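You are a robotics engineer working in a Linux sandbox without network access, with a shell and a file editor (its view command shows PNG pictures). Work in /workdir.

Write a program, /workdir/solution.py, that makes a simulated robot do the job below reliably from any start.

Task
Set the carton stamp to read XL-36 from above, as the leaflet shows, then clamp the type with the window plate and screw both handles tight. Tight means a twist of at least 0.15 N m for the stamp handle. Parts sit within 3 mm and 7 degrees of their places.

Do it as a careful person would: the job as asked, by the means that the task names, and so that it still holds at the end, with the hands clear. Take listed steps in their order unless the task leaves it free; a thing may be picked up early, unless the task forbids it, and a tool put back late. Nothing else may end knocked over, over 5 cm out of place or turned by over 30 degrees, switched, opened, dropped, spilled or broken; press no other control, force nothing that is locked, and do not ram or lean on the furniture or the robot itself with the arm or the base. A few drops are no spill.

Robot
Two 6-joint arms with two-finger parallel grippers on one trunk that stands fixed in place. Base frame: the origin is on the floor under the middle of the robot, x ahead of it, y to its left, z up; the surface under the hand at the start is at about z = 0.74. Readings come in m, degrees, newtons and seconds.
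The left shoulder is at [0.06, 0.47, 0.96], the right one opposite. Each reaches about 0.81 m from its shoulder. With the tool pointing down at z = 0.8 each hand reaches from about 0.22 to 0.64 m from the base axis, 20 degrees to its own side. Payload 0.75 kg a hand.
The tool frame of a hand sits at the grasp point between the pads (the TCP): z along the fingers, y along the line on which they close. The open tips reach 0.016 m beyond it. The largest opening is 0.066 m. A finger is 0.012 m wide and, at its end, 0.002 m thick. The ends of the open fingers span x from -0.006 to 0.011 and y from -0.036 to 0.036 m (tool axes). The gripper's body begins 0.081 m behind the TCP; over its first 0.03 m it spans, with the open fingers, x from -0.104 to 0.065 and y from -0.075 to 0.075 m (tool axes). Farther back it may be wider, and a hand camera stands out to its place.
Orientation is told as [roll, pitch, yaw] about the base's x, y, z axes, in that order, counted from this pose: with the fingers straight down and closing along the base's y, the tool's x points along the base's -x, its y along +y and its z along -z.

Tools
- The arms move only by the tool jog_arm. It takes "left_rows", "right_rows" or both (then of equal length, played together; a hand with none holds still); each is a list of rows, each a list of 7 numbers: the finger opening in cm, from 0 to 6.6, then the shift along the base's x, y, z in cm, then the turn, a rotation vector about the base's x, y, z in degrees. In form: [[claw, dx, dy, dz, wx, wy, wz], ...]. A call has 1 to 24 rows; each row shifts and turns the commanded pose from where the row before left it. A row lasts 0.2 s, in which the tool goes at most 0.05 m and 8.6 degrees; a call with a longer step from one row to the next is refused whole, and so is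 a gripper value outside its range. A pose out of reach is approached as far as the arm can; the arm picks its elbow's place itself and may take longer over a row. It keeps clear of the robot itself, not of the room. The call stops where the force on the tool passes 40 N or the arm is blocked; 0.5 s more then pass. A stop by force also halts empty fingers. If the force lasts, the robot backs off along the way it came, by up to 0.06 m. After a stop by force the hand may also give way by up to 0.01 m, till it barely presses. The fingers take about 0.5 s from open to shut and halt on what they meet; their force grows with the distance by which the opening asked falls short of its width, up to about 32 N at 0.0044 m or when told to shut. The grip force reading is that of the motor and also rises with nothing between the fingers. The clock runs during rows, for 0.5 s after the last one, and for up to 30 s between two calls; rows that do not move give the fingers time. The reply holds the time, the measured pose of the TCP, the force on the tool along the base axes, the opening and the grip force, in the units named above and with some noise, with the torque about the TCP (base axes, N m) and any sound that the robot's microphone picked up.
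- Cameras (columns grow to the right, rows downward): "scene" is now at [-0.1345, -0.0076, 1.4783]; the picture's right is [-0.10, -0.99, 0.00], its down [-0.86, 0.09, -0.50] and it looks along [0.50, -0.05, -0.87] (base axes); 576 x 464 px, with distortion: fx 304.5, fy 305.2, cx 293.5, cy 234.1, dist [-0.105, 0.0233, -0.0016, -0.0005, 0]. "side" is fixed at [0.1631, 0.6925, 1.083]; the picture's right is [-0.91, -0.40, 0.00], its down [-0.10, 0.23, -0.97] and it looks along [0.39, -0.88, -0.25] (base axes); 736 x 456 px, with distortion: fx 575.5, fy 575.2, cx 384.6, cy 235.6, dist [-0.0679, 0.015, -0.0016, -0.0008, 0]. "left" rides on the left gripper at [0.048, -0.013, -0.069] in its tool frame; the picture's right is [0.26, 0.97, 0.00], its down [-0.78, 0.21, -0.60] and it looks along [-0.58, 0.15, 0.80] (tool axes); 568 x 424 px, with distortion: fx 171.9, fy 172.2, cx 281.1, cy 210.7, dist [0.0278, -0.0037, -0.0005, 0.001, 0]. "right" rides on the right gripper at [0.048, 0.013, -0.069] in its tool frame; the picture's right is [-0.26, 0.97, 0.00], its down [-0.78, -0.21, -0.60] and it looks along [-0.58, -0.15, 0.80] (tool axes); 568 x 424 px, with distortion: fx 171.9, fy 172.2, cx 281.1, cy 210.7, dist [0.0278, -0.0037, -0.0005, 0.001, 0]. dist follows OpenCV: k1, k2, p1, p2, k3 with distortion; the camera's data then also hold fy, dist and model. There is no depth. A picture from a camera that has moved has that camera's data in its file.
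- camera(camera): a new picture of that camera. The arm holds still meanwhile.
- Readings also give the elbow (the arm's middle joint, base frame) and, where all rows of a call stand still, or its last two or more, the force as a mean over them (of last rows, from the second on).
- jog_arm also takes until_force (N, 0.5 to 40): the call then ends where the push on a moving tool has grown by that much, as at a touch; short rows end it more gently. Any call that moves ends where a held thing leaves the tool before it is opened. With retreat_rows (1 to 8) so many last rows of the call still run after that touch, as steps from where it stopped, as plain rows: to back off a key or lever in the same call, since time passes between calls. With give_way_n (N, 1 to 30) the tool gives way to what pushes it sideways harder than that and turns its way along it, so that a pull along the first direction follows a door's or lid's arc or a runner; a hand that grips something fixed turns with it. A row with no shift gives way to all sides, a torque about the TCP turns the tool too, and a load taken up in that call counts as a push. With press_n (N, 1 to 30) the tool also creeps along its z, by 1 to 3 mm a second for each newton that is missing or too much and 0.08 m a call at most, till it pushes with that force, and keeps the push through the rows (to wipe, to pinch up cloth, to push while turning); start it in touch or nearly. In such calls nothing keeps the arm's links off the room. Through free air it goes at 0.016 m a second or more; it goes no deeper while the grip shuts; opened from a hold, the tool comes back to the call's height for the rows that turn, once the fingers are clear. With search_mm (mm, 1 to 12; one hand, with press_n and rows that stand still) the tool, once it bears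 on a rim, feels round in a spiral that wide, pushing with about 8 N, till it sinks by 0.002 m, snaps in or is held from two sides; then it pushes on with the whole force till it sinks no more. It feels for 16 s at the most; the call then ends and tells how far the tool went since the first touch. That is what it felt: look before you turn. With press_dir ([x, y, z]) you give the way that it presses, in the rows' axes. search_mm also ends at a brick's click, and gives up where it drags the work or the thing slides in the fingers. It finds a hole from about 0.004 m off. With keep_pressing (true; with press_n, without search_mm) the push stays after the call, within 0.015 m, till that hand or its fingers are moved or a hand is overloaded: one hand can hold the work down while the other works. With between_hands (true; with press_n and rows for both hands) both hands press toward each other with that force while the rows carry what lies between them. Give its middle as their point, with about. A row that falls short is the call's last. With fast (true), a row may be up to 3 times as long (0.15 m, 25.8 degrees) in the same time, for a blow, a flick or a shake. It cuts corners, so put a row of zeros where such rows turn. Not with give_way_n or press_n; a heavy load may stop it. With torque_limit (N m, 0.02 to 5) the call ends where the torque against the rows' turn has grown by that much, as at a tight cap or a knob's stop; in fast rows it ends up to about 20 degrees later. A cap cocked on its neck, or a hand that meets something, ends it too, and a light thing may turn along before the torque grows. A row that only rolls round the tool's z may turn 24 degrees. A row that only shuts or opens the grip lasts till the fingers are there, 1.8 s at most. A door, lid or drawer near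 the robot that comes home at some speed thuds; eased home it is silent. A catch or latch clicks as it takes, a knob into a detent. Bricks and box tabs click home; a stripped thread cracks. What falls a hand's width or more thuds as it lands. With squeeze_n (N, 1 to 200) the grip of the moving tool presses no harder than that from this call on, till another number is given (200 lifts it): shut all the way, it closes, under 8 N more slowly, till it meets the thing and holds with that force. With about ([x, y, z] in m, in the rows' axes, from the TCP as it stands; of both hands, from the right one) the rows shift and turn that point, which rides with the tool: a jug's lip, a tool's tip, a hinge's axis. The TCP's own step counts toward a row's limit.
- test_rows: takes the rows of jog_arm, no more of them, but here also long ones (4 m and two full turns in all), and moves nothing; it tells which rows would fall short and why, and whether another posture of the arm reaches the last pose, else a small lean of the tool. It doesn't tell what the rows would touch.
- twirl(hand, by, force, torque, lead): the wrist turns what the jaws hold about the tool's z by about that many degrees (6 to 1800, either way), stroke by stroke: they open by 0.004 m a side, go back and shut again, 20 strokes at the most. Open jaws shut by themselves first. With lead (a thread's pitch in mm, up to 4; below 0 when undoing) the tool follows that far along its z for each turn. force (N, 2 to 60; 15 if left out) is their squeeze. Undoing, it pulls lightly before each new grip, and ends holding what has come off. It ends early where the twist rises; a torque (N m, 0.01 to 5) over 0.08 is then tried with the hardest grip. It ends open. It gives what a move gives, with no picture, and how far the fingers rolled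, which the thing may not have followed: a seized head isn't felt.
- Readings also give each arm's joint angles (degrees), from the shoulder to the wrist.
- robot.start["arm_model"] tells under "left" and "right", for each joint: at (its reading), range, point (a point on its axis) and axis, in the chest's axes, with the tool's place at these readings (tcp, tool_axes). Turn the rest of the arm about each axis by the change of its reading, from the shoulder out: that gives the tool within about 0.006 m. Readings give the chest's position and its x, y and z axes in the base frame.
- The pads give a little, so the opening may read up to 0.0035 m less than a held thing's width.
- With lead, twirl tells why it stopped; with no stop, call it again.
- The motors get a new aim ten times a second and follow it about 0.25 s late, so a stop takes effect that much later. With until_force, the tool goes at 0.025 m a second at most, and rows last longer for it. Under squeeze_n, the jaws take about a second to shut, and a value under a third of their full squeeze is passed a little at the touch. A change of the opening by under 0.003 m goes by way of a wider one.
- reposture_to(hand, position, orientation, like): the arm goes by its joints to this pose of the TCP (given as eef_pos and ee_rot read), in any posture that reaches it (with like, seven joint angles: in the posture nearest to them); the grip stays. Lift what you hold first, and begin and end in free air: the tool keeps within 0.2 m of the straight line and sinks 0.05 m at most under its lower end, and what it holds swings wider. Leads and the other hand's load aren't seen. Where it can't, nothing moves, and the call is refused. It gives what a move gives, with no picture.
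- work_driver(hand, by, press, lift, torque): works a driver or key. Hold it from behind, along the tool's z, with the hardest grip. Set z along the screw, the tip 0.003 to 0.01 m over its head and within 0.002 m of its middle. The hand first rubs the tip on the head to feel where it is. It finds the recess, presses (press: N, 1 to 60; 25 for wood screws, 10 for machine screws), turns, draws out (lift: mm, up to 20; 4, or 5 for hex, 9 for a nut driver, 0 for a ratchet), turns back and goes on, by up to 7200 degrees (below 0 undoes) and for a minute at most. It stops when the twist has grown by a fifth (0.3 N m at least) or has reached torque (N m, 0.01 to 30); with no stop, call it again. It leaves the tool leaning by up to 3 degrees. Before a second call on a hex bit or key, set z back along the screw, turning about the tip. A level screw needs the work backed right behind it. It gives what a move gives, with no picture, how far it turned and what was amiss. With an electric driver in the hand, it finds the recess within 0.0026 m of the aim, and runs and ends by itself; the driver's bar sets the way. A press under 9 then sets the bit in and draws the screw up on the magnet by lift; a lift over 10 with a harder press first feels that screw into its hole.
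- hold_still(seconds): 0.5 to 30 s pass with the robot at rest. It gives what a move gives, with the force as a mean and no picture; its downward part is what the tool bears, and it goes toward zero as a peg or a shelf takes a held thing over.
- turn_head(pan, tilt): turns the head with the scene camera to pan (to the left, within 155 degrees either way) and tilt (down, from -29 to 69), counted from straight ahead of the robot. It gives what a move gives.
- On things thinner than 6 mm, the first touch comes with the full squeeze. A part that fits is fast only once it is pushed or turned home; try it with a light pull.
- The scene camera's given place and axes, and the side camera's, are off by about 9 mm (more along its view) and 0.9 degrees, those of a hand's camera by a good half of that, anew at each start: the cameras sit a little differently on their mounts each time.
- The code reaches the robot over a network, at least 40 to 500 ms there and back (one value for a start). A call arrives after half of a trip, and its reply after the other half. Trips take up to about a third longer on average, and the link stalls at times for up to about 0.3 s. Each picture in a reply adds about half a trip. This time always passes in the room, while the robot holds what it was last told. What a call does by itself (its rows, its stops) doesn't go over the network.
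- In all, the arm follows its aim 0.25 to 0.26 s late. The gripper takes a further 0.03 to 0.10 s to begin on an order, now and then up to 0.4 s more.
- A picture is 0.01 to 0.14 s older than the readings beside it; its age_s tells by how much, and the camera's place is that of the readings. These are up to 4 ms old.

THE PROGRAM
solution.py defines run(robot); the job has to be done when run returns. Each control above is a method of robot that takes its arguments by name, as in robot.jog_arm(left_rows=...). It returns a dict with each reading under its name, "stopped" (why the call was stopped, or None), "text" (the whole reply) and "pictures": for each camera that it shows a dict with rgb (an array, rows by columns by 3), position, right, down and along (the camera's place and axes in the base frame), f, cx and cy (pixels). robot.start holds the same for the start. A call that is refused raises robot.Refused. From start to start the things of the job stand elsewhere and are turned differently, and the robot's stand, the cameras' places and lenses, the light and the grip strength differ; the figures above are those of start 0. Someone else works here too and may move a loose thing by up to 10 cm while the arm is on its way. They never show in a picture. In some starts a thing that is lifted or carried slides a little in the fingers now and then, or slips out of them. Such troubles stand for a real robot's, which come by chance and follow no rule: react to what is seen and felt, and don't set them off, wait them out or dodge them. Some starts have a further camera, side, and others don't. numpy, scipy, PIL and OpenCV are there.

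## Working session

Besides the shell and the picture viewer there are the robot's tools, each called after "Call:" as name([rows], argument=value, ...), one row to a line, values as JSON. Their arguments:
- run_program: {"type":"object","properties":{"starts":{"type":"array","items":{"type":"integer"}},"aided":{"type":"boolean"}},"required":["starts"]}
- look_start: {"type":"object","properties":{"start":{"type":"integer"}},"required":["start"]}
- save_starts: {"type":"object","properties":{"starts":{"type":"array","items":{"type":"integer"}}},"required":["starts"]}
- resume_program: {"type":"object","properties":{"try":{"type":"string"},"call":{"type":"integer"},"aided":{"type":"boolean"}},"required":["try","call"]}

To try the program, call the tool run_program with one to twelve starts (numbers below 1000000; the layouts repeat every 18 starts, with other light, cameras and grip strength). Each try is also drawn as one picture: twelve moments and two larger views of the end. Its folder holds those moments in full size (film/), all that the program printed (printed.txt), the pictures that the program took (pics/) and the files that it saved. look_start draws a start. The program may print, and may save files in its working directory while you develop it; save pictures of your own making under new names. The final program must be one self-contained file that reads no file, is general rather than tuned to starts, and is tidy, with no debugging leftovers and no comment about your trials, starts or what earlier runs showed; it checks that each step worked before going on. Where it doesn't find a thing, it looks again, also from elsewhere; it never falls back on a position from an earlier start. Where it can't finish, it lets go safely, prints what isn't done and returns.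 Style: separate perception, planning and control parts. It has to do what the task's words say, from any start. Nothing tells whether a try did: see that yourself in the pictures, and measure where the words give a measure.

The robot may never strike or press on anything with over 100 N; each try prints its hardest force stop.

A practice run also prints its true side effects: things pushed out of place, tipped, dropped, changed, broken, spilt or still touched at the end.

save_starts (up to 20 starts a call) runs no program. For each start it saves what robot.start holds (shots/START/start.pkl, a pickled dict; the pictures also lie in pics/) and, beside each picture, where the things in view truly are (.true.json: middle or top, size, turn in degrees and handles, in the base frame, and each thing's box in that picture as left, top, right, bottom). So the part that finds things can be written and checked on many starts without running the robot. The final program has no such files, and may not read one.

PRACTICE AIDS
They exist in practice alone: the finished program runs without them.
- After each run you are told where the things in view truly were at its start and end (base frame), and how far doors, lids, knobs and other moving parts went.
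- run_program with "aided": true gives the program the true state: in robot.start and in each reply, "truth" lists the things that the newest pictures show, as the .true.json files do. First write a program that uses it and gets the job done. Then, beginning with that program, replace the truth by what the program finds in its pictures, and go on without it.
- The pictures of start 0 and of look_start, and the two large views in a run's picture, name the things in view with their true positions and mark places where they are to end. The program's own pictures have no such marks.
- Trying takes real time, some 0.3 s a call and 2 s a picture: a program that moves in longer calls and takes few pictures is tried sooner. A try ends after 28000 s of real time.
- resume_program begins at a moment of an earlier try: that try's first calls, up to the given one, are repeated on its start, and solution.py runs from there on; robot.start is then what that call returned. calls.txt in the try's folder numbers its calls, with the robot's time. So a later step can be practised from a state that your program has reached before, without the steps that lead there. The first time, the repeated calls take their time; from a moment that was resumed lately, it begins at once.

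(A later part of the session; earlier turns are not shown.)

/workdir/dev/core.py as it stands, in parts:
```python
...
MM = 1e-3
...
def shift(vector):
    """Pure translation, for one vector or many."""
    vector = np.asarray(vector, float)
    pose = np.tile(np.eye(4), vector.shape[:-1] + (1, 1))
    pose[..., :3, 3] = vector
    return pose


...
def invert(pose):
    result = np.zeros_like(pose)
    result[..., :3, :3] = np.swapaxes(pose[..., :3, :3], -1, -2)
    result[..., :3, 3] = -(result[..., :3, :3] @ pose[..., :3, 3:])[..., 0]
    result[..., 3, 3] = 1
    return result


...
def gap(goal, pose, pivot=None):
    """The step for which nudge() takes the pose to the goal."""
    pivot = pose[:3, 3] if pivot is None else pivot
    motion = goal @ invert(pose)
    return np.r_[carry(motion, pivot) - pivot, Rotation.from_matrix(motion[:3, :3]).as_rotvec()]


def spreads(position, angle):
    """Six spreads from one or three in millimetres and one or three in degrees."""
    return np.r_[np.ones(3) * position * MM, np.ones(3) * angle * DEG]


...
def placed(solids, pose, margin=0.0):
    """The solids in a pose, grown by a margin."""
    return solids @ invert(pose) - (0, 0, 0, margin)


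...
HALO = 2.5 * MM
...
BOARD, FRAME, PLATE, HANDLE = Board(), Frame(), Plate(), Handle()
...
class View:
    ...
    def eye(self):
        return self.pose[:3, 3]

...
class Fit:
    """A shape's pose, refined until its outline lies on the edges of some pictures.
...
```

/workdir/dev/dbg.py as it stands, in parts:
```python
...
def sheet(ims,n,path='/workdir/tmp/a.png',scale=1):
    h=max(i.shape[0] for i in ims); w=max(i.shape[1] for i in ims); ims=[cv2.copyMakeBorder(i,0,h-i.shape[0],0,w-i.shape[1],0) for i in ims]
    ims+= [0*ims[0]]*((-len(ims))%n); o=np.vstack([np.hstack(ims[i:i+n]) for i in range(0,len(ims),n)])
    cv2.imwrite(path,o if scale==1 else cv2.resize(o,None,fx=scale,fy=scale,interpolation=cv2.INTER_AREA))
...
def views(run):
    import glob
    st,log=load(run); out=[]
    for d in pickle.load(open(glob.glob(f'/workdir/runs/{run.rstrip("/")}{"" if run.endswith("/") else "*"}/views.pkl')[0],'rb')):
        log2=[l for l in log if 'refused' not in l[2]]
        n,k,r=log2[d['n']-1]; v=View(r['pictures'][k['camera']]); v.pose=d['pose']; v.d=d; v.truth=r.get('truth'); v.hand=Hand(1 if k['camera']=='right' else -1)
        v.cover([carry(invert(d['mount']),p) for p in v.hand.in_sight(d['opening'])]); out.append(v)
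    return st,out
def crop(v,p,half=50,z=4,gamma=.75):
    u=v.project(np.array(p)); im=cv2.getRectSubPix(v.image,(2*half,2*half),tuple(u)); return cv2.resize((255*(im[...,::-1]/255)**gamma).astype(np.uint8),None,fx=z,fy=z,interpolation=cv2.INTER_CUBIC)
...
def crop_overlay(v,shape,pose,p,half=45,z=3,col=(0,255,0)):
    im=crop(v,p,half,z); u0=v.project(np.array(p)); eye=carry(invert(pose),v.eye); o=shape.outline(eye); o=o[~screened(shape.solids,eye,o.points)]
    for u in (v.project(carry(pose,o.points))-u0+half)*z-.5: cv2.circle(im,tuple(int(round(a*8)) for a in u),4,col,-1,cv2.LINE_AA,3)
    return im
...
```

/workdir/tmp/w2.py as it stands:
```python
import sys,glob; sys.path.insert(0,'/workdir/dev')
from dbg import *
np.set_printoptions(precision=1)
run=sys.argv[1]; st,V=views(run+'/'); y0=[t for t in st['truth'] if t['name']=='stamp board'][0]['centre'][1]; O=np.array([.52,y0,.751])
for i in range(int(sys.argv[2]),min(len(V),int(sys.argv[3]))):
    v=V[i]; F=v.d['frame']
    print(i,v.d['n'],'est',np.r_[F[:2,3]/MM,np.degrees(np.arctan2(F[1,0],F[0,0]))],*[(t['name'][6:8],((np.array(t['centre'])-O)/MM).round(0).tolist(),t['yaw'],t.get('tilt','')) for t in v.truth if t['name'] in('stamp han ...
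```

View /workdir/tmp/a.png

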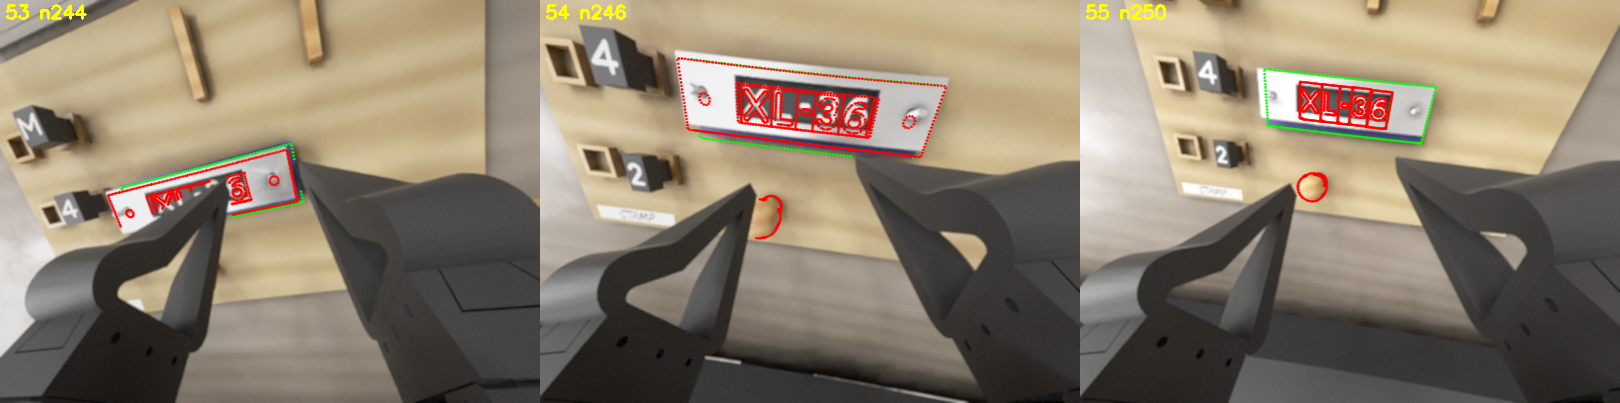

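```bash
cd /workdir && python - <<'E'
import sys; sys.path.insert(0,'/workdir/dev')
from dbg import *
st,V=views('029_start206/'); v=V[53]
b=Fit(BOARD,np.eye(4),[v],spreads(2,.5),(3,2,1.5),np.concatenate([placed(PLATE.solids,shift(32*MM*Z),HALO),FRAME.solids]),v.eye); print(b.share,gap(b.pose,np.eye(4))/spreads(1,1)); v.pose=invert(b.pose)@v.pose
p=np.array([0,-.02,.03])
a=crop_overlay(v,FRAME,np.eye(4),p,95,4)[190:570]
st,V=views('029_start205/'); 
print([(t['name'],t['centre'],t['yaw'],t.get('tilt')) for t in V[44].truth if 'plate' in t['name']])
sheet([a,crop(V[44],[.03,0,.02],127,3)[190:570],crop(V[45],[.03,0,.02],127,3)[190:570],crop(V[54],[.03,0,.02],127,3)[190:570]],2)
E
grep -B12 "mishap the handle is not" runs/029_start193/trace.txt | cut -c1-120 | head -9; python tmp/w2.py 029_start193 50 55 | cut -c1-150
```

```text
0.846441947565543 [ 0.05  0.04 -0.04  0.01  0.02 -0.01]
[('window plate', [0.55, -0.059, 0.769], -90.0, 52)]
 221   447 lowered [ 0.5  0.  -6.3 -0.1 -0.1 -0.2]
 222   447 frame 0.51/43 0.83/69 [ 5.6 -0.1  0. ]
 222   447 look 51 l True [ 0.2 -0.  -0.3 -0.   0.   0. ]
 222   447 held handle 0.87/36 0.87/36 [-0.2  0.7  0.2  0.1 -0.4 -0. ] False
 222   447 foot -6.1
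 223   450 handle down [-0.4 -0.5  0.3 -0.3  0.1  0.3]
 227   454 frame 0.46/38 0.85/71 [-0.6 -0.1 -0.1]
 227   454 look 52 l True [ 0.1 -0.1 -0.2 -0.  -0.   0. ]
 227   454 seated handle 0.69/41 [-3.7 -0.9 -1.   1.3 -0.4 -0.1]
50 219 est [ 0.1  0.  -0.1] ('ha', [1.0, 71.0, 78.0], -39.0, 0) ('ha', [-80.0, -93.0, 24.0], -72.0, 0) ('fr', [0.0, 0.0, 24.0], -90.0, 0)
51 222 est [ 5.7 -0.  -0.1] ('ha', [0.0, 70.0, 67.0], -39.0, 0) ('ha', [-80.0, -93.0, 24.0], -72.0, 0) ('fr', [0.0, 0.0, 24.0], -90.0, 0)
52 227 est [ 5.2 -0.1 -0.1] ('ha', [0.0, 70.0, 67.0], -37.0, 0) ('ha', [-80.0, -93.0, 24.0], -72.0, 0) ('fr', [0.0, 0.0, 24.0], -90.0, 0)
53 229 est [ 5.2 -0.1 -0.1] ('ha', [0.0, 70.0, 67.0], -37.0, 0) ('ha', [-80.0, -93.0, 24.0], -72.0, 0) ('fr', [0.0, 0.0, 24.0], -90.0, 0)
54 233 est [ 0.6 -0.7  0.6] ('ha', [0.0, 70.0, 67.0], -38.0, 0) ('ha', [-80.0, -93.0, 24.0], -72.0, 0) ('fr', [0.0, 0.0, 24.0], -90.0, 0)
```

View /workdir/tmp/a.png

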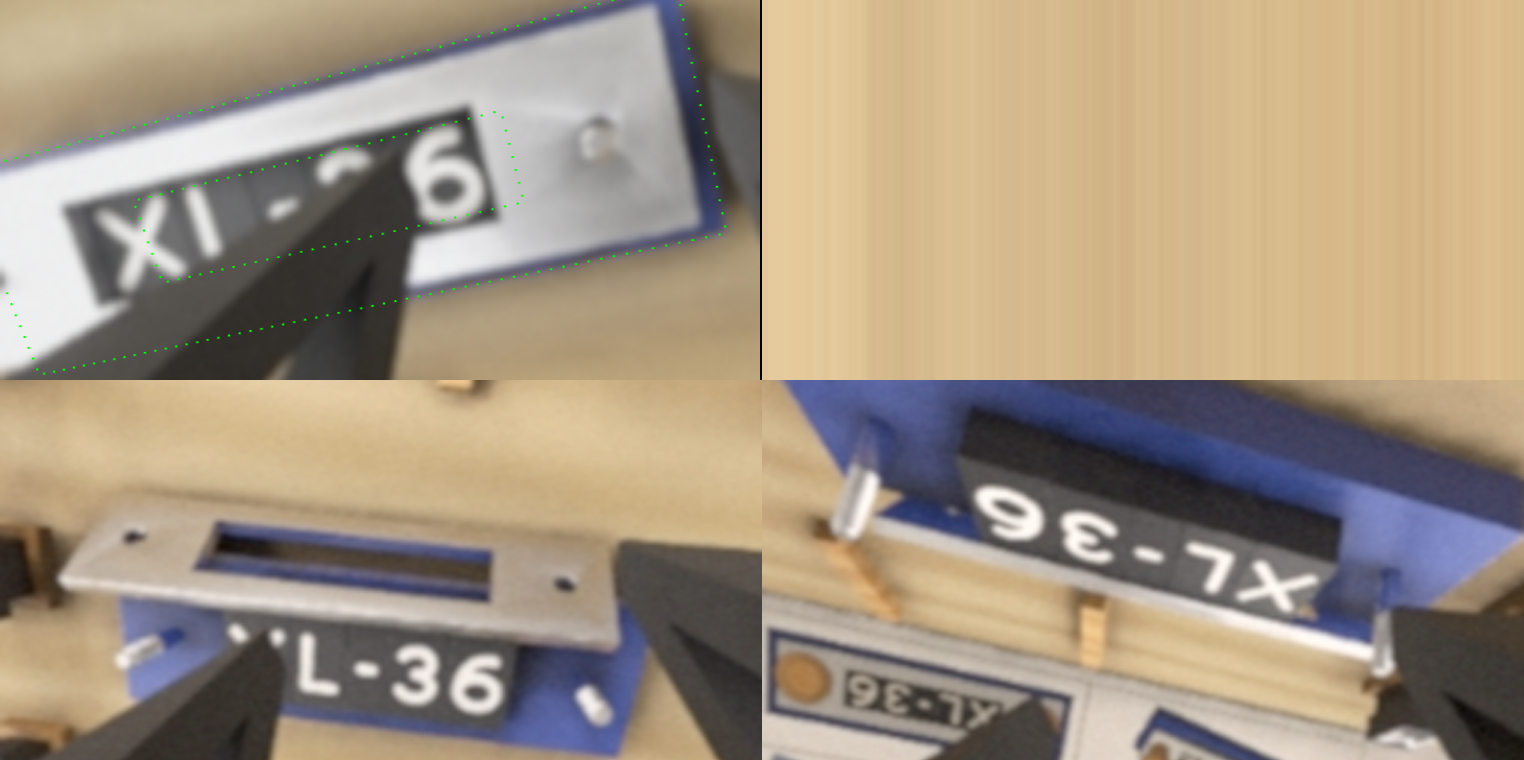

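```bash
cd /workdir && wc -l src/*.py && ls runs | tail -8
```

```text
   160 src/a_base.py
   441 src/b_models.py
   330 src/c_vision.py
   328 src/d_parts.py
   135 src/e_motion.py
   227 src/f_planner.py
   201 src/g_control.py
   335 src/h_workcell.py
   203 src/i_job.py
  2360 total
029_start197
029_start198
029_start200
029_start201
029_start205
029_start206
029_start207
029_start208
```

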